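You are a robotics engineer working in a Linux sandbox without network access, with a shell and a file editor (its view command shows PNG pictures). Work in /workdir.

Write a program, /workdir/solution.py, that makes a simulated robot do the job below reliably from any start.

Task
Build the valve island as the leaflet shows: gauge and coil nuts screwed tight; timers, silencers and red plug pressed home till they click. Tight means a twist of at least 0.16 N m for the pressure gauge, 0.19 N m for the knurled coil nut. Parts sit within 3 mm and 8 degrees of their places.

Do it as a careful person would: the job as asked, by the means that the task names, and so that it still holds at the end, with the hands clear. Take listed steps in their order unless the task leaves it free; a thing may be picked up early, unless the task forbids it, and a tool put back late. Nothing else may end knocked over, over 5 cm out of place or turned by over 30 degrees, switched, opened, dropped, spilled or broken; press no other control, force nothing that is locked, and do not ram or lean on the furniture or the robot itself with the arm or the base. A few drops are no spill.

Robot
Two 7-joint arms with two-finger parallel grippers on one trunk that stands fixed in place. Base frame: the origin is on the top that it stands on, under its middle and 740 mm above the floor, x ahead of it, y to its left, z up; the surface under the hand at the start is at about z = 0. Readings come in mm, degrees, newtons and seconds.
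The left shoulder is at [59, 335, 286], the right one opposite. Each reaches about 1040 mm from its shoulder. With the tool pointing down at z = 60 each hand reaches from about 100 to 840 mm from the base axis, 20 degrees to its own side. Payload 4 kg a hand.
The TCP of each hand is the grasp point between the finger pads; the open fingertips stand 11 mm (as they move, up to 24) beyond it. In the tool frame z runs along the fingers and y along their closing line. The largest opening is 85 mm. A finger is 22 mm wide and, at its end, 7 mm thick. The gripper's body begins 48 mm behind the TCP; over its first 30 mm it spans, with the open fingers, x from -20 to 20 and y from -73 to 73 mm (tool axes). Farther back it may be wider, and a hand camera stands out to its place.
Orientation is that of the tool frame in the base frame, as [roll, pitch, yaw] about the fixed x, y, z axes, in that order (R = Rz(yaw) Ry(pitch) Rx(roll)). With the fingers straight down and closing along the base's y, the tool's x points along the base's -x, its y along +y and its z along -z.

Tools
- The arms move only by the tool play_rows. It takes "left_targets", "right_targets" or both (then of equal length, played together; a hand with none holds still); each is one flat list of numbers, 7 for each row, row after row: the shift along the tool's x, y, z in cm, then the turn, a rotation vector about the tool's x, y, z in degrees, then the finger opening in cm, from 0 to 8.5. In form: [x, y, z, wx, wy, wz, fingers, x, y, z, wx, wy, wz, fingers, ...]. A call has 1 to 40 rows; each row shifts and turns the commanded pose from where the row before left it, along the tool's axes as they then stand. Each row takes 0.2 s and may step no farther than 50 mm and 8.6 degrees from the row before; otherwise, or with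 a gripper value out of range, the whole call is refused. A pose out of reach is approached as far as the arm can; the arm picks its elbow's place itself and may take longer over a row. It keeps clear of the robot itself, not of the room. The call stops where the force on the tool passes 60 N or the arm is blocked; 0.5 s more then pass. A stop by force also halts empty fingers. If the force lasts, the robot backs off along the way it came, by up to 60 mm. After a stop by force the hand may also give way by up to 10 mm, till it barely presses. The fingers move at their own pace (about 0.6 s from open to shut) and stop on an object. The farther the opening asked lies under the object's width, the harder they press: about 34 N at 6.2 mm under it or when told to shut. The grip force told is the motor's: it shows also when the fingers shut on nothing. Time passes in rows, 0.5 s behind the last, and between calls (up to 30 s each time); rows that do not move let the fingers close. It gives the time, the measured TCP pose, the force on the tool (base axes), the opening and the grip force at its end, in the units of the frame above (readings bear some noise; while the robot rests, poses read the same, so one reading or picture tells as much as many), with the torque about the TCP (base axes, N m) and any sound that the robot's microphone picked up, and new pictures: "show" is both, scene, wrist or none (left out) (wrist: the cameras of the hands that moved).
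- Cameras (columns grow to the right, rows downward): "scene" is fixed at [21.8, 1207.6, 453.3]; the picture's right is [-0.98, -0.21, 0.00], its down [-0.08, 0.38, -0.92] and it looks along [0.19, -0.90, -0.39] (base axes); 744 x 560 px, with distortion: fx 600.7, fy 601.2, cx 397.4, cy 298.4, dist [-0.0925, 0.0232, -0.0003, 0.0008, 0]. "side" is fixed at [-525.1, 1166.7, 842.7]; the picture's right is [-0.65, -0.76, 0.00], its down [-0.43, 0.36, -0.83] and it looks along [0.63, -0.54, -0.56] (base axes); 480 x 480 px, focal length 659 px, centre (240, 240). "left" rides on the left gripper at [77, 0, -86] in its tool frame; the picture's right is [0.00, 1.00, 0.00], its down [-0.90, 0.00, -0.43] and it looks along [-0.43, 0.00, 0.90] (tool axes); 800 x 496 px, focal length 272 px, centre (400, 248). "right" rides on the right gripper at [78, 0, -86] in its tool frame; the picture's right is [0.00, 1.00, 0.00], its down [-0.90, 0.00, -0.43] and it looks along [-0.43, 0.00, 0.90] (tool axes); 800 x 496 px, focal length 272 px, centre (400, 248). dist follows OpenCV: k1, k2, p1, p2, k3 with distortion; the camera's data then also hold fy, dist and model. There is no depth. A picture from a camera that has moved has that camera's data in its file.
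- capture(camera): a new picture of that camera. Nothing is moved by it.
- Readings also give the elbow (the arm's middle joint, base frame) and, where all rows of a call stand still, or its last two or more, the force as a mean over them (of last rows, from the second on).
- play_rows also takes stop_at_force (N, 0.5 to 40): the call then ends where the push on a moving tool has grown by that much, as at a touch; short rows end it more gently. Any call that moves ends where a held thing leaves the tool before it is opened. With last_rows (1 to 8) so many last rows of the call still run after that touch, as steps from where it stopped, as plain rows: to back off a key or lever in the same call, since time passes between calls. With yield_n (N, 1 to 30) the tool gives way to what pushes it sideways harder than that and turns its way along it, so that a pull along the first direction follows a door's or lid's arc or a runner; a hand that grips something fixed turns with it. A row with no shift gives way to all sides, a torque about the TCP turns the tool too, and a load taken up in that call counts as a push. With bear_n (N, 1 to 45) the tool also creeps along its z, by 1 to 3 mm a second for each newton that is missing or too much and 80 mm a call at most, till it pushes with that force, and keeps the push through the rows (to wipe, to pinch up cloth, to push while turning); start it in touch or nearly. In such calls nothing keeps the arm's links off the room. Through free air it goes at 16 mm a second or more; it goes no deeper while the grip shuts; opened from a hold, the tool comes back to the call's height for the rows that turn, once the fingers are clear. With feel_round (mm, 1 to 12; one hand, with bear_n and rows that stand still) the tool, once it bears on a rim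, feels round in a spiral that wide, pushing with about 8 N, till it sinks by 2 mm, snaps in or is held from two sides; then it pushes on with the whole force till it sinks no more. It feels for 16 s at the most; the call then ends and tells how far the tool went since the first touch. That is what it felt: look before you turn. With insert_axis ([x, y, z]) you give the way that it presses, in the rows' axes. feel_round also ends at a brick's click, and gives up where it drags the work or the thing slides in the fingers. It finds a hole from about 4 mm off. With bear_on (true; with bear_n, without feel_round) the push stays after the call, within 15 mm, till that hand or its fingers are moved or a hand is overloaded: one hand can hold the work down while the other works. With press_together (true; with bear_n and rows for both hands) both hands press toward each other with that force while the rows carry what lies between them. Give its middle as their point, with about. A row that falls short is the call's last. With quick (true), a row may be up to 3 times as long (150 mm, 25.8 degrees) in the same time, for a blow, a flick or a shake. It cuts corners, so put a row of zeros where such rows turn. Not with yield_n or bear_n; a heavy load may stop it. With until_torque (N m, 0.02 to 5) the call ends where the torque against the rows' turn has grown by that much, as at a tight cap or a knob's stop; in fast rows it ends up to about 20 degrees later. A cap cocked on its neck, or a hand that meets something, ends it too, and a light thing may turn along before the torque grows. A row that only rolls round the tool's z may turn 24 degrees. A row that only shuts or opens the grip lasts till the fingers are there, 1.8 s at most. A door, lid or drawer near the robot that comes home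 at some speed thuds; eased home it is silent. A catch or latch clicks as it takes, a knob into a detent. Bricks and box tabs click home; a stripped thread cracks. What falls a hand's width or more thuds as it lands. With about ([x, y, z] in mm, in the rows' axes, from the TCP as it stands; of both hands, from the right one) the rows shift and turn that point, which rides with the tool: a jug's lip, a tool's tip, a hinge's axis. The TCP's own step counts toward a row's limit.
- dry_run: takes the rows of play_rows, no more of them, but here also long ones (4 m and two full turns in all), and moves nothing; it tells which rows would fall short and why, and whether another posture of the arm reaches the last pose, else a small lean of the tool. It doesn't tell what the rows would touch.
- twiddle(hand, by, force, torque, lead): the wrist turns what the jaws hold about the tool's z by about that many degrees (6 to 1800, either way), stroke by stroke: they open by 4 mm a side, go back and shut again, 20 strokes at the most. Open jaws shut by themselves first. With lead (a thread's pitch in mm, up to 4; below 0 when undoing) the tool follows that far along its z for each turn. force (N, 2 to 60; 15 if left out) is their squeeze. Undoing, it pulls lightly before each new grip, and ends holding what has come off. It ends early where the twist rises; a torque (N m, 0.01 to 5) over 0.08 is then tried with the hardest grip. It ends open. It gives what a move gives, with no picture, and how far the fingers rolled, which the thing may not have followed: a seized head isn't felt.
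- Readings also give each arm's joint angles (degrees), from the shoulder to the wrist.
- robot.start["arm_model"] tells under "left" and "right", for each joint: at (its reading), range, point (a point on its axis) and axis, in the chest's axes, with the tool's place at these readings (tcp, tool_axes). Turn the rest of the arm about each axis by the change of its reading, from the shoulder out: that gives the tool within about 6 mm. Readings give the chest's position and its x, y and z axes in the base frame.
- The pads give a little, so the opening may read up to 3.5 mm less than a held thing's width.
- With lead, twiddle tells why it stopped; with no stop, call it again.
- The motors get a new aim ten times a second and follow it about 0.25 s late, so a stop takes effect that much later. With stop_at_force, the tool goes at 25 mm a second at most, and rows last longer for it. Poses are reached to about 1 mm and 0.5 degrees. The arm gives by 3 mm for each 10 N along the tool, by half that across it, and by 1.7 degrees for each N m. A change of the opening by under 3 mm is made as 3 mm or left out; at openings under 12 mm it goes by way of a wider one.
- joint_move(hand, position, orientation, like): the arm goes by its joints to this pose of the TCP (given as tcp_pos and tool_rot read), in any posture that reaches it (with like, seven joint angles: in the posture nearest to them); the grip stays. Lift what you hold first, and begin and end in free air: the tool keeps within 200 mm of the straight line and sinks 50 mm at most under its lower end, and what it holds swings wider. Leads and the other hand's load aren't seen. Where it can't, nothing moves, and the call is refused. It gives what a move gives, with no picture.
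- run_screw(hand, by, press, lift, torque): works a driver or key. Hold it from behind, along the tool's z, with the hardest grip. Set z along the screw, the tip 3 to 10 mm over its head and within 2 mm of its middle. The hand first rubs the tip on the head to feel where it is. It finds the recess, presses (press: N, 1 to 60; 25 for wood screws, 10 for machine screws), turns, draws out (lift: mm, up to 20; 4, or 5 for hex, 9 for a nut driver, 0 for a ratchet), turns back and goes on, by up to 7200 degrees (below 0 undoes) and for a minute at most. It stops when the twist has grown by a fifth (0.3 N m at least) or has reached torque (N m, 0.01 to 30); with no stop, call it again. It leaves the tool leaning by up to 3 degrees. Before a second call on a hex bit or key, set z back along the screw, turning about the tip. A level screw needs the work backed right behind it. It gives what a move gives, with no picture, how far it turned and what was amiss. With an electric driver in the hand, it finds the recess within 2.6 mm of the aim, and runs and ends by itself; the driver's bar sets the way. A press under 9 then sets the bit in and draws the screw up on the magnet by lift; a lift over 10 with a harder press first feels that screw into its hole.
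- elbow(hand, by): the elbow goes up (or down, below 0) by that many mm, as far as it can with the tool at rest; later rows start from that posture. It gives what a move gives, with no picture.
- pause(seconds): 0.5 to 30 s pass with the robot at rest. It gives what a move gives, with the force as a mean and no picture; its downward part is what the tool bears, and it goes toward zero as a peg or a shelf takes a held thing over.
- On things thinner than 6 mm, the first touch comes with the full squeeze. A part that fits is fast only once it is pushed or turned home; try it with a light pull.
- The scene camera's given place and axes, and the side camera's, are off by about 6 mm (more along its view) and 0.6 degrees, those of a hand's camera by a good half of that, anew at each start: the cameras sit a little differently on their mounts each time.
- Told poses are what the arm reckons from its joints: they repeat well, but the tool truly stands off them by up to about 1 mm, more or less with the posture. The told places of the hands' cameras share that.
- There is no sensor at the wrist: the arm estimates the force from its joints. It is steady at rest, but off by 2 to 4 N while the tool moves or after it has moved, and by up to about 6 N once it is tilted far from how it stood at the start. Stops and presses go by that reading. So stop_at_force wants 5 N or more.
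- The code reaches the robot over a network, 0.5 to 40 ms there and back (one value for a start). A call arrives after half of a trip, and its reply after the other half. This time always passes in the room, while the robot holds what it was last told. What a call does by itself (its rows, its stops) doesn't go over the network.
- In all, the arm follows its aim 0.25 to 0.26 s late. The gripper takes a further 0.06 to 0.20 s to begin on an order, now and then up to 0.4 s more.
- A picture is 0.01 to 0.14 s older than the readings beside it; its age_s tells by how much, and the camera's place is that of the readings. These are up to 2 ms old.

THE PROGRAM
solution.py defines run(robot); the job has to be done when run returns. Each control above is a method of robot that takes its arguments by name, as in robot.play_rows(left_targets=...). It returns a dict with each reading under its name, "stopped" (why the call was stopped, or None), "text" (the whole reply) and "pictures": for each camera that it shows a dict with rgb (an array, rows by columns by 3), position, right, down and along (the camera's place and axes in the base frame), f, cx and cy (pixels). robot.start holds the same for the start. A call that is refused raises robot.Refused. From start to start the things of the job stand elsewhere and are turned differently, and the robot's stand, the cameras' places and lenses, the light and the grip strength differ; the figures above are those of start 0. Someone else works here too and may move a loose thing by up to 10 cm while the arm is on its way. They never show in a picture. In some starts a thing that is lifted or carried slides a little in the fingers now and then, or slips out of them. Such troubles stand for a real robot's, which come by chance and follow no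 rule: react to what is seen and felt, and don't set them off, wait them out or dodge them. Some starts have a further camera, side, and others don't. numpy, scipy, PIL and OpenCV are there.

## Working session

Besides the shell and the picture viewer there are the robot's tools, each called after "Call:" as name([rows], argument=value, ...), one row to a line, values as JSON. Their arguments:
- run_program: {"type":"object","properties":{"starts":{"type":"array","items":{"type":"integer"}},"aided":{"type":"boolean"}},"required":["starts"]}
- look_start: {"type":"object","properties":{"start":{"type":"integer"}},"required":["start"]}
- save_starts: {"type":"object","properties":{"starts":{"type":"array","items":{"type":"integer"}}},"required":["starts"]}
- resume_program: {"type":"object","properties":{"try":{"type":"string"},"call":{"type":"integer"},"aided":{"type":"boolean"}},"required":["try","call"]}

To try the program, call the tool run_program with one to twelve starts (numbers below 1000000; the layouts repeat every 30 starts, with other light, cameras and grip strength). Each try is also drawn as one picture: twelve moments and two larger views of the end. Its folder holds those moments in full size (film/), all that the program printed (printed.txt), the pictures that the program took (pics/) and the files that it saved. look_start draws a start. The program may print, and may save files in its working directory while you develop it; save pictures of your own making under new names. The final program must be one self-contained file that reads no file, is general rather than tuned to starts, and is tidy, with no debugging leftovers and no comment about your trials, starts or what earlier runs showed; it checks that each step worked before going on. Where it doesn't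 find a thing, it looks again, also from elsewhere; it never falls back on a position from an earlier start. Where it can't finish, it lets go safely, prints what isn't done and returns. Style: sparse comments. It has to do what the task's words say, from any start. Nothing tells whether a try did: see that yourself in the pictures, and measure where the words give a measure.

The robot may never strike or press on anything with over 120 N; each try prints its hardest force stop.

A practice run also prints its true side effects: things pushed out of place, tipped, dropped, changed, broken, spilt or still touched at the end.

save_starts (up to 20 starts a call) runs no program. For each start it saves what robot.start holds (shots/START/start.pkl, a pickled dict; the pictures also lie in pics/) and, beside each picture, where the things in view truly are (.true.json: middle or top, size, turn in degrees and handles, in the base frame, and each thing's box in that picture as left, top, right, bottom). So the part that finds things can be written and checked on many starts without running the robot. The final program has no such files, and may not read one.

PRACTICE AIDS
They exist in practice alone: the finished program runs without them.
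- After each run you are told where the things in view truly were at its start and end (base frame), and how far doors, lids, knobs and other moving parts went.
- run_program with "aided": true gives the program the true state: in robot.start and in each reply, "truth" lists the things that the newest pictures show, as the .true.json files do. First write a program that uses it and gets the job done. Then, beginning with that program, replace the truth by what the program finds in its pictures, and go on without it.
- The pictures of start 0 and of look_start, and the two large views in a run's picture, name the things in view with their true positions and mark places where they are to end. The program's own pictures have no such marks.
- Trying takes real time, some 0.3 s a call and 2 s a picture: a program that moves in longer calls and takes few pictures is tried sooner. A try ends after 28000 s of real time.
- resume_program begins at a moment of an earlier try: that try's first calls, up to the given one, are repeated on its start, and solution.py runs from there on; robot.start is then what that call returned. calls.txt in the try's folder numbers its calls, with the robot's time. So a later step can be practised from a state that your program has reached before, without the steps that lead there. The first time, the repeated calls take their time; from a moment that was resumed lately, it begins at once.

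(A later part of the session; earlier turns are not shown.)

Call:
run_program(starts=[4,6,13,1,8,12,17,28], aided=true)

```text
start 4: the program ran to its end; ended at 896 s after 372 calls; force stops 0; side effects: none; picture: runs/018_start4/film.png
truly, at the start (base frame, mm): black solenoid coil middle [357.0, 200.0, 18.0], turned -12.0 degrees; black solenoid coil middle [102.0, -21.0, 18.0], turned 67.0 degrees; black solenoid coil middle [114.0, 64.0, 18.0], turned 10.0 degrees; bronze silencer middle [416.0, 414.0, 8.0], turned 52.0 degrees; bronze silencer middle [225.0, 431.0, 8.0], turned 180.0 degrees; red blanking plug middle [350.0, 119.0, 7.0], turned 22.0 degrees; pressure gauge middle [217.0, 347.0, 19.0], turned 75.0 degrees; knurled coil nut middle [298.0, 139.0, 7.0], turned 36.0 degrees; yellow cycle timer middle [271.0, 9.0, 15.0], turned -121.0 degrees; knurled coil nut middle [351.0, -20.0, 7.0], turned 102.0 degrees; yellow cycle timer middle [203.0, 40.0, 15.0], turned -174.0 degrees; knurled coil nut middle [289.0, 291.0, 7.0], turned 91.0 degrees; yellow cycle timer middle [98.0, 229.0, 15.0], turned 24.0 degrees; leaflet middle [564.0, 215.0, 133.0], turned -90.0 degrees; brass thumb nut middle [342.0, -100.0, 7.0], turned 180.0 degrees; brass anvil middle [281.0, -115.0, 8.0], turned -90.0 degrees
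truly, at the end (base frame, mm): black solenoid coil middle [236.0, 271.0, 50.0], turned -90.0 degrees; black solenoid coil middle [236.0, 215.0, 50.0], turned -90.0 degrees; black solenoid coil middle [236.0, 159.0, 50.0], turned -90.0 degrees; bronze silencer middle [167.0, 142.0, 46.0], turned -64.0 degrees; bronze silencer middle [375.0, 28.0, 8.0], turned 150.0 degrees; red blanking plug middle [350.0, 119.0, 7.0], turned 22.0 degrees; pressure gauge middle [167.0, 195.0, 45.0], turned 122.0 degrees; knurled coil nut middle [252.0, 271.0, 75.0], turned -25.0 degrees; yellow cycle timer middle [220.0, 159.0, 67.0], turned -88.0 degrees; knurled coil nut middle [252.0, 159.0, 75.0], turned 162.0 degrees; yellow cycle timer middle [220.0, 271.0, 67.0], turned -89.0 degrees; knurled coil nut middle [252.0, 215.0, 75.0], turned 21.0 degrees; yellow cycle timer middle [220.0, 215.0, 67.0], turned -89.0 degrees; leaflet middle [564.0, 215.0, 133.0], turned -90.0 degrees; small green gauge cup middle [342.0, -546.0, 38.0], turned -90.0 degrees; brass anvil middle [281.0, -115.0, 8.0], turned -90.0 degrees
Trying again: the silencer isn't where it was seen.
Trying again: the pictures of the manifold don't agree.
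Trying again: the pictures of the manifold don't agree.
Trying again: the pictures of the manifold don't agree.
Not done: 1 of 2, silencer.
Not done: 1 of 1, red plug.

start 6: the program ran to its end; ended at 990 s after 433 calls; force stops 0; side effects: none; picture: runs/018_start6/film.png
truly, at the start (base frame, mm): black solenoid coil middle [239.0, 12.0, 18.0], turned -31.0 degrees; black solenoid coil middle [106.0, 131.0, 18.0], turned 9.0 degrees; black solenoid coil middle [84.0, 244.0, 18.0], turned 69.0 degrees; bronze silencer middle [369.0, 356.0, 8.0], turned 69.0 degrees; bronze silencer middle [326.0, 334.0, 8.0], turned -103.0 degrees; red blanking plug middle [408.0, 219.0, 7.0], turned -11.0 degrees; pressure gauge middle [325.0, 229.0, 19.0], turned 84.0 degrees; knurled coil nut middle [281.0, 105.0, 7.0], turned -104.0 degrees; yellow cycle timer middle [143.0, -49.0, 15.0], turned 13.0 degrees; knurled coil nut middle [306.0, 38.0, 7.0], turned 74.0 degrees; yellow cycle timer middle [297.0, 169.0, 15.0], turned -93.0 degrees; knurled coil nut middle [173.0, 52.0, 7.0], turned 145.0 degrees; yellow cycle timer middle [368.0, 143.0, 15.0], turned -113.0 degrees; brass thumb nut middle [342.0, -100.0, 7.0], turned 180.0 degrees; leaflet middle [564.0, 215.0, 133.0], turned -90.0 degrees; brass anvil middle [281.0, -115.0, 8.0], turned -90.0 degrees
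truly, at the end (base frame, mm): black solenoid coil middle [236.0, 159.0, 50.0], turned -90.0 degrees; black solenoid coil middle [237.0, 271.0, 50.0], turned -90.0 degrees; black solenoid coil middle [236.0, 215.0, 50.0], turned -90.0 degrees; bronze silencer middle [167.0, 288.0, 46.0], turned 60.0 degrees; bronze silencer middle [167.0, 142.0, 46.0], turned -49.0 degrees; red blanking plug middle [167.0, 245.0, 37.0], turned -128.0 degrees; pressure gauge middle [167.0, 195.0, 45.0], turned 101.0 degrees; knurled coil nut middle [252.0, 271.0, 75.0], turned -144.0 degrees; yellow cycle timer middle [221.0, 271.0, 67.0], turned 90.0 degrees; knurled coil nut middle [252.0, 159.0, 75.0], turned 4.0 degrees; yellow cycle timer middle [220.0, 215.0, 67.0], turned -90.0 degrees; knurled coil nut middle [252.0, 215.0, 75.0], turned 75.0 degrees; yellow cycle timer middle [220.0, 159.0, 67.0], turned -90.0 degrees; small green gauge cup middle [342.0, -546.0, 38.0], turned -90.0 degrees; clamp sleeve middle [264.0, -580.0, 30.0], turned -90.0 degrees; leaflet middle [564.0, -390.0, 133.0], turned -90.0 degrees
Trying again: the coil can't be reached: the fingers met something.

start 13: the program ran to its end; ended at 889 s after 373 calls; force stops 0; side effects: none; picture: runs/018_start13/film.png
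truly, at the start (base frame, mm): black solenoid coil middle [393.0, 192.0, 18.0], turned 11.0 degrees; black solenoid coil middle [241.0, -12.0, 18.0], turned -147.0 degrees; black solenoid coil middle [408.0, 390.0, 18.0], turned 28.0 degrees; bronze silencer middle [169.0, 340.0, 8.0], turned -41.0 degrees; bronze silencer middle [138.0, 302.0, 8.0], turned 86.0 degrees; red blanking plug middle [174.0, 94.0, 7.0], turned 175.0 degrees; pressure gauge middle [119.0, 119.0, 19.0], turned -48.0 degrees; knurled coil nut middle [84.0, 200.0, 7.0], turned 93.0 degrees; yellow cycle timer middle [288.0, 112.0, 15.0], turned 63.0 degrees; knurled coil nut middle [398.0, 111.0, 7.0], turned -55.0 degrees; yellow cycle timer middle [395.0, 5.0, 15.0], turned 67.0 degrees; knurled coil nut middle [287.0, 252.0, 7.0], turned 156.0 degrees; yellow cycle timer middle [57.0, 90.0, 15.0], turned -80.0 degrees; brass thumb nut middle [342.0, -100.0, 7.0], turned 180.0 degrees; leaflet middle [564.0, 215.0, 133.0], turned -90.0 degrees; brass anvil middle [281.0, -115.0, 8.0], turned -90.0 degrees
truly, at the end (base frame, mm): black solenoid coil middle [236.0, 271.0, 50.0], turned -90.0 degrees; black solenoid coil middle [236.0, 159.0, 50.0], turned -90.0 degrees; black solenoid coil middle [236.0, 215.0, 50.0], turned -91.0 degrees; bronze silencer middle [167.0, 142.0, 46.0], turned -172.0 degrees; bronze silencer middle [138.0, 302.0, 8.0], turned 86.0 degrees; red blanking plug middle [174.0, 94.0, 7.0], turned 175.0 degrees; pressure gauge middle [167.0, 195.0, 45.0], turned -45.0 degrees; knurled coil nut middle [252.0, 271.0, 75.0], turned 23.0 degrees; yellow cycle timer middle [220.0, 271.0, 67.0], turned 90.0 degrees; knurled coil nut middle [252.0, 159.0, 75.0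], turned -53.0 degrees; yellow cycle timer middle [220.0, 159.0, 67.0], turned 90.0 degrees; knurled coil nut middle [252.0, 215.0, 75.0], turned 134.0 degrees; yellow cycle timer middle [220.0, 215.0, 67.0], turned -90.0 degrees; small green gauge cup middle [342.0, -546.0, 38.0], turned -90.0 degrees; clamp sleeve middle [264.0, -580.0, 30.0], turned -90.0 degrees; leaflet middle [564.0, -390.0, 133.0], turned -90.0 degrees
Trying again: the pressure gauge isn't where it was seen.
Trying again: there is no way to take the silencer where it lies.
Trying again: there is no way to take the silencer where it lies.
Trying again: there is no way to take the silencer where it lies.
Not done: 1 of 2, silencer.
Not done: 1 of 1, red plug.

start 1: the program ran to its end; ended at 213 s after 99 calls; force stops 0; side effects: none; picture: runs/018_start1/film.png
truly, at the start (base frame, mm): black solenoid coil middle [109.0, 98.0, 18.0], turned 115.0 degrees; black solenoid coil middle [438.0, 30.0, 18.0], turned 177.0 degrees; black solenoid coil middle [449.0, 136.0, 18.0], turned -104.0 degrees; bronze silencer middle [176.0, 344.0, 8.0], turned -68.0 degrees; bronze silencer middle [148.0, 216.0, 8.0], turned 5.0 degrees; red blanking plug middle [336.0, 220.0, 7.0], turned -124.0 degrees; pressure gauge middle [281.0, 447.0, 20.0], turned 179.0 degrees; knurled coil nut middle [178.0, -87.0, 7.0], turned 107.0 degrees; yellow cycle timer middle [368.0, 150.0, 15.0], turned 57.0 degrees; knurled coil nut middle [325.0, 74.0, 7.0], turned 92.0 degrees; yellow cycle timer middle [212.0, 77.0, 15.0], turned -4.0 degrees; knurled coil nut middle [267.0, 30.0, 7.0], turned 166.0 degrees; yellow cycle timer middle [409.0, 296.0, 15.0], turned -26.0 degrees;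 brass thumb nut middle [392.0, -100.0, 7.0], turned 180.0 degrees; brass anvil middle [331.0, -115.0, 8.0], turned -90.0 degrees; blue riser middle [270.0, -132.0, 32.0], turned -90.0 degrees
truly, at the end (base frame, mm): black solenoid coil middle [109.0, 98.0, 18.0], turned 115.0 degrees; black solenoid coil middle [438.0, 30.0, 18.0], turned 177.0 degrees; black solenoid coil middle [449.0, 136.0, 18.0], turned -104.0 degrees; bronze silencer middle [176.0, 344.0, 8.0], turned -68.0 degrees; bronze silencer middle [148.0, 216.0, 8.0], turned 5.0 degrees; red blanking plug middle [428.0, 245.0, 7.0], turned -88.0 degrees; pressure gauge middle [281.0, 447.0, 20.0], turned 179.0 degrees; knurled coil nut middle [178.0, -87.0, 7.0], turned 107.0 degrees; yellow cycle timer middle [368.0, 150.0, 15.0], turned 57.0 degrees; knurled coil nut middle [325.0, 74.0, 7.0], turned 92.0 degrees; yellow cycle timer middle [212.0, 77.0, 15.0], turned -4.0 degrees; knurled coil nut middle [267.0, 30.0, 7.0], turned 166.0 degrees; yellow cycle timer middle [409.0, 296.0, 15.0], turned -26.0 degrees; small green gauge cup middle [392.0, -546.0, 38.0], turned -90.0 degrees; clamp sleeve middle [314.0, -580.0, 30.0], turned -90.0 degrees; clamp sleeve middle [314.0, -635.0, 30.0], turned -90.0 degrees
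Trying again: the red plug isn't between the fingers.
Trying again: the left hand didn't get to its place.
Trying again: the left hand didn't get to its place.
Trying again: the pressure gauge can't be reached: the fingers met something.
Not done: 1 of 1, pressure gauge.
Not done: 3 of 3, coil.
Not done: 3 of 3, coil nut.
Not done: 3 of 3, timer.
Not done: 2 of 2, silencer.
Not done: 1 of 1, red plug.

start 8: the program ran to its end; ended at 308 s after 160 calls; force stops 0; side effects: none; picture: runs/018_start8/film.png
truly, at the start (base frame, mm): black solenoid coil middle [442.0, 266.0, 18.0], turned 85.0 degrees; black solenoid coil middle [474.0, -77.0, 18.0], turned -177.0 degrees; black solenoid coil middle [449.0, 85.0, 18.0], turned -136.0 degrees; bronze silencer middle [178.0, 397.0, 8.0], turned -139.0 degrees; bronze silencer middle [344.0, 183.0, 8.0], turned -107.0 degrees; red blanking plug middle [467.0, 374.0, 7.0], turned 164.0 degrees; pressure gauge middle [130.0, 264.0, 19.0], turned 170.0 degrees; knurled coil nut middle [130.0, 185.0, 7.0], turned -62.0 degrees; yellow cycle timer middle [113.0, -52.0, 15.0], turned -37.0 degrees; knurled coil nut middle [372.0, -30.0, 7.0], turned -158.0 degrees; yellow cycle timer middle [245.0, -22.0, 15.0], turned 6.0 degrees; knurled coil nut middle [402.0, 154.0, 7.0], turned -59.0 degrees; yellow cycle timer middle [97.0, 127.0, 15.0], turned 5.0 degrees; brass thumb nut middle [392.0, -150.0, 7.0], turned 180.0 degrees; leaflet middle [614.0, 165.0, 133.0], turned -90.0 degrees; brass anvil middle [331.0, -165.0, 8.0], turned -90.0 degrees
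truly, at the end (base frame, mm): black solenoid coil middle [384.0, 75.0, 15.0], turned -80.0 degrees; black solenoid coil middle [286.0, 221.0, 50.0], turned -90.0 degrees; black solenoid coil middle [286.0, 109.0, 50.0], turned -90.0 degrees; bronze silencer middle [178.0, 397.0, 8.0], turned -139.0 degrees; bronze silencer middle [344.0, 183.0, 8.0], turned -107.0 degrees; red blanking plug middle [467.0, 374.0, 7.0], turned 164.0 degrees; pressure gauge middle [217.0, 145.0, 45.0], turned -112.0 degrees; knurled coil nut middle [130.0, 185.0, 7.0], turned -62.0 degrees; yellow cycle timer middle [113.0, -52.0, 15.0], turned -37.0 degrees; knurled coil nut middle [372.0, -30.0, 7.0], turned -158.0 degrees; yellow cycle timer middle [245.0, -22.0, 15.0], turned 6.0 degrees; knurled coil nut middle [402.0, 154.0, 7.0], turned -59.0 degrees; yellow cycle timer middle [97.0, 127.0, 15.0], turned 5.0 degrees; small green gauge cup middle [392.0, -596.0, 38.0], turned -90.0 degrees; clamp sleeve middle [314.0, -630.0, 30.0], turned -90.0 degrees; grey console deck middle [393.0, -440.0, 5.0], turned -90.0 degrees
Trying again: the coil slipped out of the fingers.
Trying again: the coil can't be reached: the fingers met something.
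Trying again: the coil can't be reached: the fingers met something.
Trying again: the coil can't be reached: the fingers met something.
Not done: 1 of 3, coil.
Not done: 3 of 3, coil nut.
Not done: 3 of 3, timer.
Not done: 2 of 2, silencer.
Not done: 1 of 1, red plug.

start 12: the program ran to its end; ended at 827 s after 351 calls; force stops 0; side effects: none; picture: runs/018_start12/film.png
truly, at the start (base frame, mm): black solenoid coil middle [33.0, 604.0, 18.0], turned -74.0 degrees; black solenoid coil middle [350.0, 488.0, 18.0], turned -75.0 degrees; black solenoid coil middle [48.0, 488.0, 18.0], turned -149.0 degrees; bronze silencer middle [184.0, 395.0, 8.0], turned 140.0 degrees; bronze silencer middle [420.0, 470.0, 8.0], turned 79.0 degrees; red blanking plug middle [129.0, 669.0, 7.0], turned -108.0 degrees; pressure gauge middle [371.0, 602.0, 19.0], turned 89.0 degrees; knurled coil nut middle [348.0, 367.0, 7.0], turned 144.0 degrees; yellow cycle timer middle [227.0, 331.0, 15.0], turned -99.0 degrees; knurled coil nut middle [149.0, 328.0, 7.0], turned -101.0 degrees; yellow cycle timer middle [410.0, 362.0, 15.0], turned -74.0 degrees; knurled coil nut middle [5.0, 240.0, 7.0], turned 106.0 degrees; yellow cycle timer middle [399.0, 554.0, 15.0], turned 31.0 degrees; large red gauge cup middle [342.0, 66.0, 38.0], turned -90.0 degrees; datum ball middle [342.0, 138.0, 22.0], turned 180.0 degrees; brass anvil middle [281.0, 115.0, 8.0], turned -90.0 degrees
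truly, at the end (base frame, mm): black solenoid coil middle [236.0, 459.0, 50.0], turned -88.0 degrees; black solenoid coil middle [237.0, 571.0, 50.0], turned -91.0 degrees; black solenoid coil middle [236.0, 515.0, 50.0], turned -90.0 degrees; bronze silencer middle [184.0, 395.0, 8.0], turned 140.0 degrees; bronze silencer middle [420.0, 470.0, 8.0], turned 79.0 degrees; red blanking plug middle [129.0, 669.0, 7.0], turned -108.0 degrees; pressure gauge middle [167.0, 495.0, 45.0], turned 160.0 degrees; knurled coil nut middle [252.0, 515.0, 75.0], turned 162.0 degrees; yellow cycle timer middle [227.0, 331.0, 15.0], turned -99.0 degrees; knurled coil nut middle [252.0, 459.0, 75.0], turned -71.0 degrees; yellow cycle timer middle [410.0, 362.0, 15.0], turned -74.0 degrees; knurled coil nut middle [250.0, 457.0, 89.0], turned 121.0 degrees; yellow cycle timer middle [399.0, 554.0, 15.0], turned 31.0 degrees; clamp sleeve middle [264.0, -335.0, 30.0], turned -90.0 degrees; leaflet middle [403.0, -775.0, 133.0], turned -90.0 degrees; blue clamp finger middle [342.0, -329.0, 5.0], turned -90.0 degrees
Trying again: the coil nut didn't stay on its seat.
Trying again: the coil nut didn't stay on its seat.
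Trying again: the coil nut doesn't find its way in.
Trying again: the coil nut doesn't find its way in.
Not done: 3 of 3, coil nut.
Not done: 3 of 3, timer.
Not done: 2 of 2, silencer.
Not done: 1 of 1, red plug.

start 17: the program ran to its end; ended at 1002 s after 444 calls; force stops 0; side effects: none; picture: runs/018_start17/film.png
truly, at the start (base frame, mm): black solenoid coil middle [311.0, 306.0, 18.0], turned 9.0 degrees; black solenoid coil middle [402.0, 218.0, 18.0], turned -101.0 degrees; black solenoid coil middle [246.0, 15.0, 18.0], turned 126.0 degrees; bronze silencer middle [117.0, 138.0, 8.0], turned -157.0 degrees; bronze silencer middle [124.0, 440.0, 8.0], turned 177.0 degrees; red blanking plug middle [279.0, 435.0, 7.0], turned 100.0 degrees; pressure gauge middle [175.0, 446.0, 20.0], turned 180.0 degrees; knurled coil nut middle [407.0, 11.0, 7.0], turned -25.0 degrees; yellow cycle timer middle [292.0, 136.0, 15.0], turned 132.0 degrees; knurled coil nut middle [281.0, -65.0, 7.0], turned -81.0 degrees; yellow cycle timer middle [236.0, 328.0, 15.0], turned -1.0 degrees; knurled coil nut middle [288.0, 200.0, 7.0], turned 139.0 degrees; yellow cycle timer middle [193.0, -48.0, 15.0], turned 15.0 degrees; brass thumb nut middle [342.0, -100.0, 7.0], turned 180.0 degrees; brass anvil middle [281.0, -115.0, 8.0], turned -90.0 degrees; datum ball middle [342.0, -162.0, 22.0], turned 180.0 degrees
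truly, at the end (base frame, mm): black solenoid coil middle [237.0, 215.0, 50.0], turned -90.0 degrees; black solenoid coil middle [236.0, 271.0, 50.0], turned -90.0 degrees; black solenoid coil middle [236.0, 159.0, 50.0], turned -90.0 degrees; bronze silencer middle [167.0, 142.0, 46.0], turned -49.0 degrees; bronze silencer middle [167.0, 288.0, 46.0], turned 38.0 degrees; red blanking plug middle [279.0, 435.0, 7.0], turned 100.0 degrees; pressure gauge middle [167.0, 195.0, 45.0], turned -88.0 degrees; knurled coil nut middle [252.0, 159.0, 75.0], turned 21.0 degrees; yellow cycle timer middle [220.0, 271.0, 67.0], turned 90.0 degrees; knurled coil nut middle [252.0, 215.0, 75.0], turned -65.0 degrees; yellow cycle timer middle [221.0, 215.0, 67.0], turned 90.0 degrees; knurled coil nut middle [252.0, 271.0, 75.0], turned 129.0 degrees; yellow cycle timer middle [220.0, 159.0, 67.0], turned 90.0 degrees; small green gauge cup middle [342.0, -546.0, 38.0], turned -90.0 degrees; clamp sleeve middle [264.0, -580.0, 30.0], turned -90.0 degrees; leaflet middle [564.0, -390.0, 133.0], turned -90.0 degrees
Trying again: the coil slipped out of the fingers.
Trying again: there is no way to take the red plug where it lies.
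Trying again: there is no way to take the red plug where it lies.
Trying again: there is no way to take the red plug where it lies.
Not done: 1 of 1, red plug.

start 28: the program ran to its end; ended at 1253 s after 539 calls; force stops 0; side effects: none; picture: runs/018_start28/film.png
truly, at the start (base frame, mm): black solenoid coil middle [114.0, 235.0, 18.0], turned -48.0 degrees; black solenoid coil middle [349.0, 262.0, 18.0], turned 165.0 degrees; black solenoid coil middle [360.0, 443.0, 18.0], turned 108.0 degrees; bronze silencer middle [287.0, 458.0, 8.0], turned -74.0 degrees; bronze silencer middle [241.0, 435.0, 8.0], turned -22.0 degrees; red blanking plug middle [423.0, 245.0, 7.0], turned 12.0 degrees; pressure gauge middle [301.0, 341.0, 20.0], turned 1.0 degrees; knurled coil nut middle [97.0, 63.0, 7.0], turned 14.0 degrees; yellow cycle timer middle [357.0, 114.0, 15.0], turned -169.0 degrees; knurled coil nut middle [136.0, 110.0, 7.0], turned 76.0 degrees; yellow cycle timer middle [416.0, 109.0, 15.0], turned -4.0 degrees; knurled coil nut middle [338.0, 178.0, 7.0], turned -46.0 degrees; yellow cycle timer middle [214.0, 13.0, 15.0], turned -5.0 degrees; leaflet middle [559.0, 231.0, 133.0], turned -89.0 degrees; brass thumb nut middle [342.0, -100.0, 7.0], turned 180.0 degrees; brass anvil middle [281.0, -115.0, 8.0], turned -90.0 degrees
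truly, at the end (base frame, mm): black solenoid coil middle [236.0, 159.0, 50.0], turned -90.0 degrees; black solenoid coil middle [236.0, 271.0, 50.0], turned -90.0 degrees; black solenoid coil middle [236.0, 215.0, 50.0], turned -90.0 degrees; bronze silencer middle [167.0, 142.0, 46.0], turned -108.0 degrees; bronze silencer middle [161.0, 287.0, 43.0], turned 176.0 degrees; red blanking plug middle [423.0, 245.0, 7.0], turned 12.0 degrees; pressure gauge middle [167.0, 195.0, 45.0], turned -74.0 degrees; knurled coil nut middle [252.0, 215.0, 75.0], turned -72.0 degrees; yellow cycle timer middle [220.0, 271.0, 67.0], turned -91.0 degrees; knurled coil nut middle [252.0, 271.0, 75.0], turned 101.0 degrees; yellow cycle timer middle [220.0, 215.0, 67.0], turned 90.0 degrees; knurled coil nut middle [252.0, 159.0, 75.0], turned 33.0 degrees; yellow cycle timer middle [220.0, 159.0, 67.0], turned -90.0 degrees; blue riser middle [165.0, -132.0, 32.0], turned -90.0 degrees; brass anvil middle [281.0, -115.0, 8.0], turned -90.0 degrees; blue riser middle [220.0, -132.0, 32.0], turned -90.0 degrees
Trying again: the coil nut didn't stay on its seat.
Trying again: the silencer isn't between the fingers.
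Trying again: the silencer didn't stay on its seat.
Trying again: there is no way to take the silencer where it lies.
Not done: 1 of 2, silencer.
Not done: 1 of 1, red plug.
```

```bash
cd /workdir && cat w/lg.sh && cat w/v.py; grep -n '!!' runs/018_start*/log.txt | cut -c1-150
```

```text
#!/bin/bash
# lg.sh run [from] [to] [v]: condensed log
f=/workdir/runs/$1/log.txt
awk -v a="checkpoint ${2:-0} " -v b="checkpoint ${3:-99999} " 'BEGIN{on=(a=="checkpoint 0 ")} index($0,a){on=1} on{print} index($0,b){exit}' $f | grep -v '^     ' | if [ -n "$4" ]; then cat; else grep -v '^   \. ' | grep -v '^view'; fi | cut -c1-${W:-200}
exec(open('/workdir/w/load.py').read())
def loadview(run,n,cams=None):
    d=pickle.load(open('/workdir/runs/%s/view%03d.pkl'%(run,n),'rb'))
    rgb=cv2.imdecode(d['png'],-1); pic=dict(d['pic'],rgb=rgb)
    cam=Camera(pic,d['tool']); cam.told,cam.mount,cam.white,cam.calibrated=(cams or d['state']['cams'])[0 if d['side']=='left' else 1]
    v=View(cam,d['tool'],d['width'],rgb); v.d=d
    return v
def station(d):
    s=Station(); s.base=d['state']['base']; s.fitted,s.loose=([Thing(ORDER[k].body,p,ORDER[k]) for k,p in l] for l in d['state']['parts']); return s
def held(v):
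    k,g=v.d['held']; return Thing(ORDER[k].body,v.tool@inv(g),ORDER[k])
runs/018_start1/log.txt:387:!! Trying again: the red plug isn't between the fingers.
runs/018_start1/log.txt:551:!! Trying again: the left hand didn't get to its place.
runs/018_start1/log.txt:557:!! Trying again: the left hand didn't get to its place.
runs/018_start1/log.txt:573:!! Trying again: the pressure gauge can't be reached: the fingers met something.
runs/018_start1/log.txt:576:!! Not done: 1 of 1, pressure gauge.
runs/018_start1/log.txt:577:!! Not done: 3 of 3, coil.
runs/018_start1/log.txt:578:!! Not done: 3 of 3, coil nut.
runs/018_start1/log.txt:579:!! Not done: 3 of 3, timer.
runs/018_start1/log.txt:580:!! Not done: 2 of 2, silencer.
runs/018_start1/log.txt:581:!! Not done: 1 of 1, red plug.
runs/018_start12/log.txt:525:!! Trying again: the coil nut didn't stay on its seat.
runs/018_start12/log.txt:731:!! Trying again: the coil nut didn't stay on its seat.
runs/018_start12/log.txt:946:!! Trying again: the coil nut doesn't find its way in.
runs/018_start12/log.txt:1159:!! Trying again: the coil nut doesn't find its way in.
runs/018_start12/log.txt:1163:!! Not done: 3 of 3, coil nut.
runs/018_start12/log.txt:1164:!! Not done: 3 of 3, timer.
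runs/018_start12/log.txt:1165:!! Not done: 2 of 2, silencer.
runs/018_start12/log.txt:1166:!! Not done: 1 of 1, red plug.
runs/018_start13/log.txt:298:!! Trying again: the pressure gauge isn't where it was seen.
runs/018_start13/log.txt:977:!! Trying again: there is no way to take the silencer where it lies.
runs/018_start13/log.txt:980:!! Trying again: there is no way to take the silencer where it lies.
runs/018_start13/log.txt:983:!! Trying again: there is no way to take the silencer where it lies.
runs/018_start13/log.txt:985:!! Not done: 1 of 2, silencer.
runs/018_start13/log.txt:986:!! Not done: 1 of 1, red plug.
runs/018_start17/log.txt:517:!! Trying again: the coil slipped out of the fingers.
runs/018_start17/log.txt:1190:!! Trying again: there is no way to take the red plug where it lies.
runs/018_start17/log.txt:1195:!! Trying again: there is no way to take the red plug where it lies.
runs/018_start17/log.txt:1198:!! Trying again: there is no way to take the red plug where it lies.
runs/018_start17/log.txt:1200:!! Not done: 1 of 1, red plug.
runs/018_start28/log.txt:704:!! Trying again: the coil nut didn't stay on its seat.
runs/018_start28/log.txt:1203:!! Trying again: the silencer isn't between the fingers.
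runs/018_start28/log.txt:1303:!! Trying again: the silencer didn't stay on its seat.
runs/018_start28/log.txt:1337:!! Trying again: there is no way to take the silencer where it lies.
runs/018_start28/log.txt:1340:!! Not done: 1 of 2, silencer.
runs/018_start28/log.txt:1341:!! Not done: 1 of 1, red plug.
runs/018_start4/log.txt:827:!! Trying again: the silencer isn't where it was seen.
runs/018_start4/log.txt:908:!! Trying again: the pictures of the manifold don't agree.
runs/018_start4/log.txt:927:!! Trying again: the pictures of the manifold don't agree.
runs/018_start4/log.txt:946:!! Trying again: the pictures of the manifold don't agree.
runs/018_start4/log.txt:949:!! Not done: 1 of 2, silencer.
runs/018_start4/log.txt:950:!! Not done: 1 of 1, red plug.
runs/018_start6/log.txt:390:!! Trying again: the coil can't be reached: the fingers met something.
runs/018_start8/log.txt:351:!! Trying again: the coil slipped out of the fingers.
runs/018_start8/log.txt:468:!! Trying again: the coil can't be reached: the fingers met something.
runs/018_start8/log.txt:515:!! Trying again: the coil can't be reached: the fingers met something.
runs/018_start8/log.txt:574:!! Trying again: the coil can't be reached: the fingers met something.
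runs/018_start8/log.txt:576:!! Not done: 1 of 3, coil.
runs/018_start8/log.txt:577:!! Not done: 3 of 3, coil nut.
runs/018_start8/log.txt:578:!! Not done: 3 of 3, timer.
runs/018_start8/log.txt:579:!! Not done: 2 of 2, silencer.
runs/018_start8/log.txt:580:!! Not done: 1 of 1, red plug.
```

```bash
cd /workdir && grep -n -E "calibrated|^found|^pick|^put|confirm|in hand|hemmed|!!" runs/018_start1/log.txt | cut -c1-230
```

```text
19:calibrated <[259.4, 214.7, -0.0] z[0.0, 0.0, 1.0] x[1.0, -0.0, -0.0]> -0.08 [-0.14,-1.13,-2.55] [-0.4,0.1,-0.05] 0.65 [141.12,135.93,119.13]
94:found coil [448.6,135.61,18.22] <[464.2, 132.1, 0.2] z[-0.0, -0.01, 1.0] x[0.97, -0.23, -0.0]> 0.65
95:found coil [108.73,98.37,18.2] <[94.3, 91.6, 0.1] z[-0.0, -0.0, 1.0] x[-0.9, -0.43, -0.01]> 0.58
96:found coil [437.12,29.97,18.21] <[436.3, 14.1, 0.1] z[-0.0, -0.01, 1.0] x[-0.05, -1.0, -0.01]> 0.57
136:found coil nut [265.82,30.48,7.04] <[265.8, 30.5, 0.0] z[0.0, -0.0, 1.0] x[1.0, 0.0, -0.0]> 0.61
137:found coil nut [324.44,74.16,7.04] <[324.4, 74.2, 0.0] z[0.0, -0.01, 1.0] x[1.0, -0.0, -0.0]> 0.56
175:found timer [408.84,295.98,15.25] <[408.9, 296.0, 0.1] z[-0.0, -0.0, 1.0] x[0.44, 0.9, 0.01]> 0.71
176:found timer [367.02,149.57,15.19] <[367.0, 149.5, 0.0] z[-0.0, 0.0, 1.0] x[-0.84, 0.54, -0.0]> 0.67
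177:found timer [211.72,77.3,15.19] <[211.7, 77.3, 0.0] z[0.0, 0.0, 1.0] x[0.08, 1.0, -0.0]> 0.62
210:found silencer [176.18,342.47,7.77] <[166.9, 365.0, 7.9] z[0.38, -0.93, -0.01] x[0.0, -0.01, 1.0]> 0.53
211:found silencer [148.21,216.41,7.78] <[123.9, 214.4, 7.9] z[1.0, 0.08, -0.0] x[0.0, 0.0, 1.0]> 0.52
218:found red plug [335.18,219.97,6.5] <[326.1, 207.0, 6.5] z[0.57, 0.82, 0.0] x[-0.0, -0.0, 1.0]> 0.60
269:found pressure gauge [280.58,446.66,20.0] <[280.4, 428.4, 20.0] z[0.01, 1.0, -0.0] x[0.0, 0.0, 1.0]> 0.44
369:hemmed silencer [176.18,342.47,7.77] 7.92 7.92
370:hemmed red plug [335.18,219.97,6.5] 27.97 1006.18
371:pick right red plug [335.18,219.97,6.5] cost 91.94 <[345.7, 226.9, 30.5] z[0.0, 0.0, -1.0] x[0.98, 0.18, 0.0]> [63.0,58.0,63.0,0.0,58.0,53.0] 21 5
379:confirm red plug [0.02,0.31,-0.01] 1.70 0.52
387:!! Trying again: the red plug isn't between the fingers.
423:found red plug [427.74,244.55,6.5] <[411.9, 244.3, 6.5] z[1.0, 0.02, 0.0] x[-0.0, -0.0, 1.0]> 0.56
529:hemmed silencer [176.18,342.47,7.77] 7.92 7.92
531:pick left pressure gauge [280.58,446.66,20.0] cost 64.91 <[280.8, 465.5, 29.5] z[-0.01, -0.71, -0.71] x[-0.01, -0.71, 0.71]> [58.0,51.0,112.0,-25.0,60.0,170.0] 40 10
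547:calibrated <[260.6, 214.9, -0.0] z[0.0, 0.0, 1.0] x[1.0, -0.0, -0.0]> -0.13 [-1.44,-2.42,1.04] [-0.29,-0.16,-0.14] 0.50 [170.56,160.52,142.3]
551:!! Trying again: the left hand didn't get to its place.
553:pick left pressure gauge [280.58,446.66,20.0] cost 73.43 <[280.8, 465.5, 29.5] z[-0.01, -0.71, -0.71] x[0.01, 0.71, -0.71]> [58.0,51.0,112.0,-25.0,60.0,-10.0] 40 10
557:!! Trying again: the left hand didn't get to its place.
559:pick left pressure gauge [280.58,446.66,20.0] cost 83.33 <[280.7, 459.4, 33.0] z[-0.0, -0.26, -0.97] x[0.01, 0.97, -0.26]> [43.0,33.0,133.0,-25.0,26.0,-22.0] 40 10
567:confirm pressure gauge [0.15,1.23,-0.33] 0.72 0.36
573:!! Trying again: the pressure gauge can't be reached: the fingers met something.
576:!! Not done: 1 of 1, pressure gauge.
577:!! Not done: 3 of 3, coil.
578:!! Not done: 3 of 3, coil nut.
579:!! Not done: 3 of 3, timer.
580:!! Not done: 2 of 2, silencer.
581:!! Not done: 1 of 1, red plug.
```

```bash
cd /workdir && sed -n '371,388p;531,575p' runs/018_start1/log.txt | grep -v '^     ' | cut -c1-260
```

```text
pick right red plug [335.18,219.97,6.5] cost 91.94 <[345.7, 226.9, 30.5] z[0.0, 0.0, -1.0] x[0.98, 0.18, 0.0]> [63.0,58.0,63.0,0.0,58.0,53.0] 21 5
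   . 40 t97 r n13 [344.9,227.2,86.4] e [-0.8,0.3,0.9] 0.2 F [0.2,1.1,-0.5] Tz 0.00 w 26.50 q [75,56,28,62,-25,67,-38]
view 20 <[344.9, 227.2, 86.4] z[-0.0, 0.0, -1.0] x[0.98, 0.18, -0.0]> [0.13,0.02,0.03] [1.47,1.34,-0.39]
confirm red plug [0.02,0.31,-0.01] 1.70 0.52
   . 42 t98 r n1 [344.6,228.2,74.3] e [-0.9,0.7,1.8] 0.2 F [0.7,0.6,-0.2] Tz 0.05 w 26.50 q [75,57,27,62,-25,66,-36]
   . 43 t100 r n6 [345.0,227.2,43.4] e [-1.4,0.4,0.7] 0.2 F [0.1,-0.6,-0.1] Tz 0.08 w 26.50 q [74,59,26,64,-26,62,-36]
   . 44 t101 r n2 [345.1,228.2,36.1] e [-1.8,1.2,1.2] 0.2 F [-0.3,-0.3,0.5] Tz 0.09 w 26.50 q [74,60,26,64,-26,62,-36]
   . 45 t102 r n2 [346.0,227.0,30.9] e [-1.4,0.7,1.6] 0.2 F [0.1,1.3,-0.7] Tz 0.04 w 26.50 q [74,60,26,64,-26,61,-36]
   . 46 t103 r n1 [346.0,227.0,30.8] e [-1.4,0.7,1.5] 0.2 F [0.1,1.3,-0.6] Tz 0.05 w 0.00 q [74,60,26,64,-26,61,-36]
   . 47 t104 r n1 [346.0,226.9,30.8] e [-1.4,0.6,1.5] 0.2 F [0.0,1.3,-0.7] Tz 0.04 w 26.00 q [74,60,26,64,-26,61,-36]
trouble 
!! Trying again: the red plug isn't between the fingers.
   . 48 t105 r n2 [346.4,226.7,85.4] e [-1.0,0.4,1.1] 0.2 F [0.3,0.7,-1.4] Tz 0.05 w 26.00 q [74,56,27,62,-24,67,-37]
pick left pressure gauge [280.58,446.66,20.0] cost 64.91 <[280.8, 465.5, 29.5] z[-0.01, -0.71, -0.71] x[-0.01, -0.71, 0.71]> [58.0,51.0,112.0,-25.0,60.0,170.0] 40 10
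   . 73 t154 r n16 [354.3,-499.7,399.3] e [-0.0,0.2,-0.7] 0.4 F [-0.7,0.7,-0.8] Tz -0.05 w 26.00 q [41,7,82,88,-7,91,11]
   . 74 t158 l n14 [284.0,228.5,219.6] e [-0.0,0.0,0.6] 0.1 F [0.1,0.6,-0.6] Tz -0.21 w 85.20 q [-31,11,-49,119,-3,64,-46]
view 33 <[284.0, 228.5, 219.6] z[-0.22, -0.13, -0.97] x[0.84, 0.48, -0.26]> [0.12,0.05,-0.09] [1.69,-0.33,-0.12]
   . 76 t161 l n12 [273.5,190.5,219.3] e [0.4,0.4,0.3] 0.2 F [0.2,-0.6,2.0] Tz -0.20 w 85.20 q [-12,22,-67,114,23,74,-5]
view 34 <[273.5, 190.5, 219.3] z[-0.13, 0.22, -0.97] x[0.48, -0.84, -0.26]> [0.13,-0.05,-0.04] [0.44,-1.0,0.16]
   . 78 t164 l n12 [234.6,201.5,219.5] e [-0.2,0.5,0.5] 0.1 F [0.9,-0.8,1.1] Tz -0.01 w 85.20 q [-30,28,-113,132,41,73,45]
view 35 <[234.6, 201.5, 219.5] z[0.23, 0.13, -0.97] x[-0.84, -0.48, -0.26]> [-0.04,-0.04,-0.03] [-0.1,-0.41,0.1]
   . 80 t171 l n35 [245.5,239.6,219.6] e [-0.1,0.2,0.6] 0.1 F [0.3,0.8,0.8] Tz -0.17 w 85.20 q [-129,19,-144,138,1,46,-136]
view 36 <[245.5, 239.6, 219.6] z[0.13, -0.22, -0.97] x[-0.48, 0.84, -0.26]> [0.01,-0.01,-0.05] [0.6,0.23,-0.34]
   . 82 t174 l n8 [253.1,205.2,138.6] e [-0.8,0.8,0.3] 0.2 F [0.4,0.8,-0.1] Tz -0.02 w 85.20 q [-128,-14,-128,136,-34,48,-35]
view 37 <[253.1, 205.2, 138.6] z[-0.13, -0.22, -0.97] x[0.48, 0.84, -0.26]> [0.04,0.09,-0.07] [1.14,-0.31,-0.01]
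   . 84 t177 l n12 [248.5,220.1,138.4] e [-0.5,-0.1,0.1] 0.2 F [0.2,1.0,1.7] Tz -0.03 w 85.20 q [-126,-18,-145,128,-10,53,18]
view 38 <[248.5, 220.1, 138.4] z[-0.23, 0.13, -0.97] x[0.84, -0.48, -0.26]> [0.14,-0.04,-0.1] [1.07,-1.04,0.0]
   . 86 t180 l n12 [264.1,225.3,139.1] e [-0.8,0.2,0.8] 0.2 F [0.2,1.2,1.0] Tz 0.19 w 85.20 q [-110,-11,-147,137,15,37,70]
view 39 <[264.1, 225.3, 139.1] z[0.13, 0.22, -0.97] x[-0.48, -0.84, -0.26]> [0.06,-0.05,0.01] [-0.16,-0.99,0.0]
calibrated <[260.6, 214.9, -0.0] z[0.0, 0.0, 1.0] x[1.0, -0.0, -0.0]> -0.13 [-1.44,-2.42,1.04] [-0.29,-0.16,-0.14] 0.50 [170.56,160.52,142.3]
   . 88 t184 l n14 [271.4,395.1,106.9] e [-9.4,-70.4,22.4] 27.3 F [-0.9,0.8,-0.8] Tz -0.06 w 50.50 q [-175,-46,-121,117,-35,78,175]
   . 89 t186 l n9 [264.5,224.1,137.6] e [-0.4,-1.0,-0.7] 0.1 F [0.7,0.0,1.1] Tz 0.00 w 50.50 q [-76,-27,-99,136,-20,39,111]
trouble 
!! Trying again: the left hand didn't get to its place.
== checkpoint 89 fitted 0 cpu 39
pick left pressure gauge [280.58,446.66,20.0] cost 73.43 <[280.8, 465.5, 29.5] z[-0.01, -0.71, -0.71] x[0.01, 0.71, -0.71]> [58.0,51.0,112.0,-25.0,60.0,-10.0] 40 10
   . 90 t192 l n27 [277.7,411.7,89.8] e [-3.1,-53.8,5.3] 35.2 F [-1.1,0.2,-0.4] Tz -0.03 w 50.50 q [-175,-85,-83,115,-51,117,67]
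   . 91 t197 l n23 [264.3,224.8,138.3] e [-0.6,-0.3,-0.0] 0.4 F [0.7,0.3,0.8] Tz 0.09 w 50.50 q [-74,-47,-80,136,-41,54,140]
trouble 
!! Trying again: the left hand didn't get to its place.
== checkpoint 91 fitted 0 cpu 40
pick left pressure gauge [280.58,446.66,20.0] cost 83.33 <[280.7, 459.4, 33.0] z[-0.0, -0.26, -0.97] x[0.01, 0.97, -0.26]> [43.0,33.0,133.0,-25.0,26.0,-22.0] 40 10
   . 92 t206 l n27 [280.3,458.7,87.8] e [-0.4,-0.7,-0.2] 0.1 F [0.0,0.8,1.1] Tz -0.22 w 50.50 q [-174,-70,-80,129,-60,97,35]
view 40 <[280.3, 458.7, 87.8] z[-0.0, -0.26, -0.97] x[0.01, 0.97, -0.26]> [-0.01,0.03,-0.05] [1.11,0.38,0.19]
confirm pressure gauge [0.15,1.23,-0.33] 0.72 0.36
   . 94 t206 l n1 [279.8,459.9,75.5] e [-0.9,-0.8,0.4] 0.2 F [1.2,-0.7,1.3] Tz 0.10 w 50.50 q [-176,-71,-82,130,-62,96,35]
   . 95 t208 l n6 [283.2,460.8,61.3] e [1.6,-0.7,14.7] 0.7 F [-0.2,0.9,1.1] Tz -0.16 w 50.50 q [-176,-71,-86,130,-65,94,35]
   . 96 t209 l n5 [284.1,460.8,52.5] e [3.4,0.1,14.4] 0.6 F [-0.3,-0.2,1.7] Tz -0.06 w 50.50 q [-175,-72,-86,131,-66,93,36]
   . 97 t210 l n4 [283.7,460.2,42.7] e [3.0,-0.5,9.6] 0.1 F [0.4,1.1,1.1] Tz 0.04 w 50.50 q [-175,-75,-87,131,-68,94,37]
trouble 
!! Trying again: the pressure gauge can't be reached: the fingers met something.
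   . 98 t212 l n12 [289.7,481.3,104.8] e [170.8,-183.6,-295.2] 15.8 F [-0.1,-0.5,0.3] Tz 0.01 w 50.50 q [-175,-57,-90,126,-57,85,28]
   . 99 t213 l n3 [282.9,460.8,42.0] e [-0.8,0.6,-0.7] 0.4 F [0.6,2.1,0.9] Tz -0.19 w 50.50 q [-175,-74,-87,132,-68,94,37]
```

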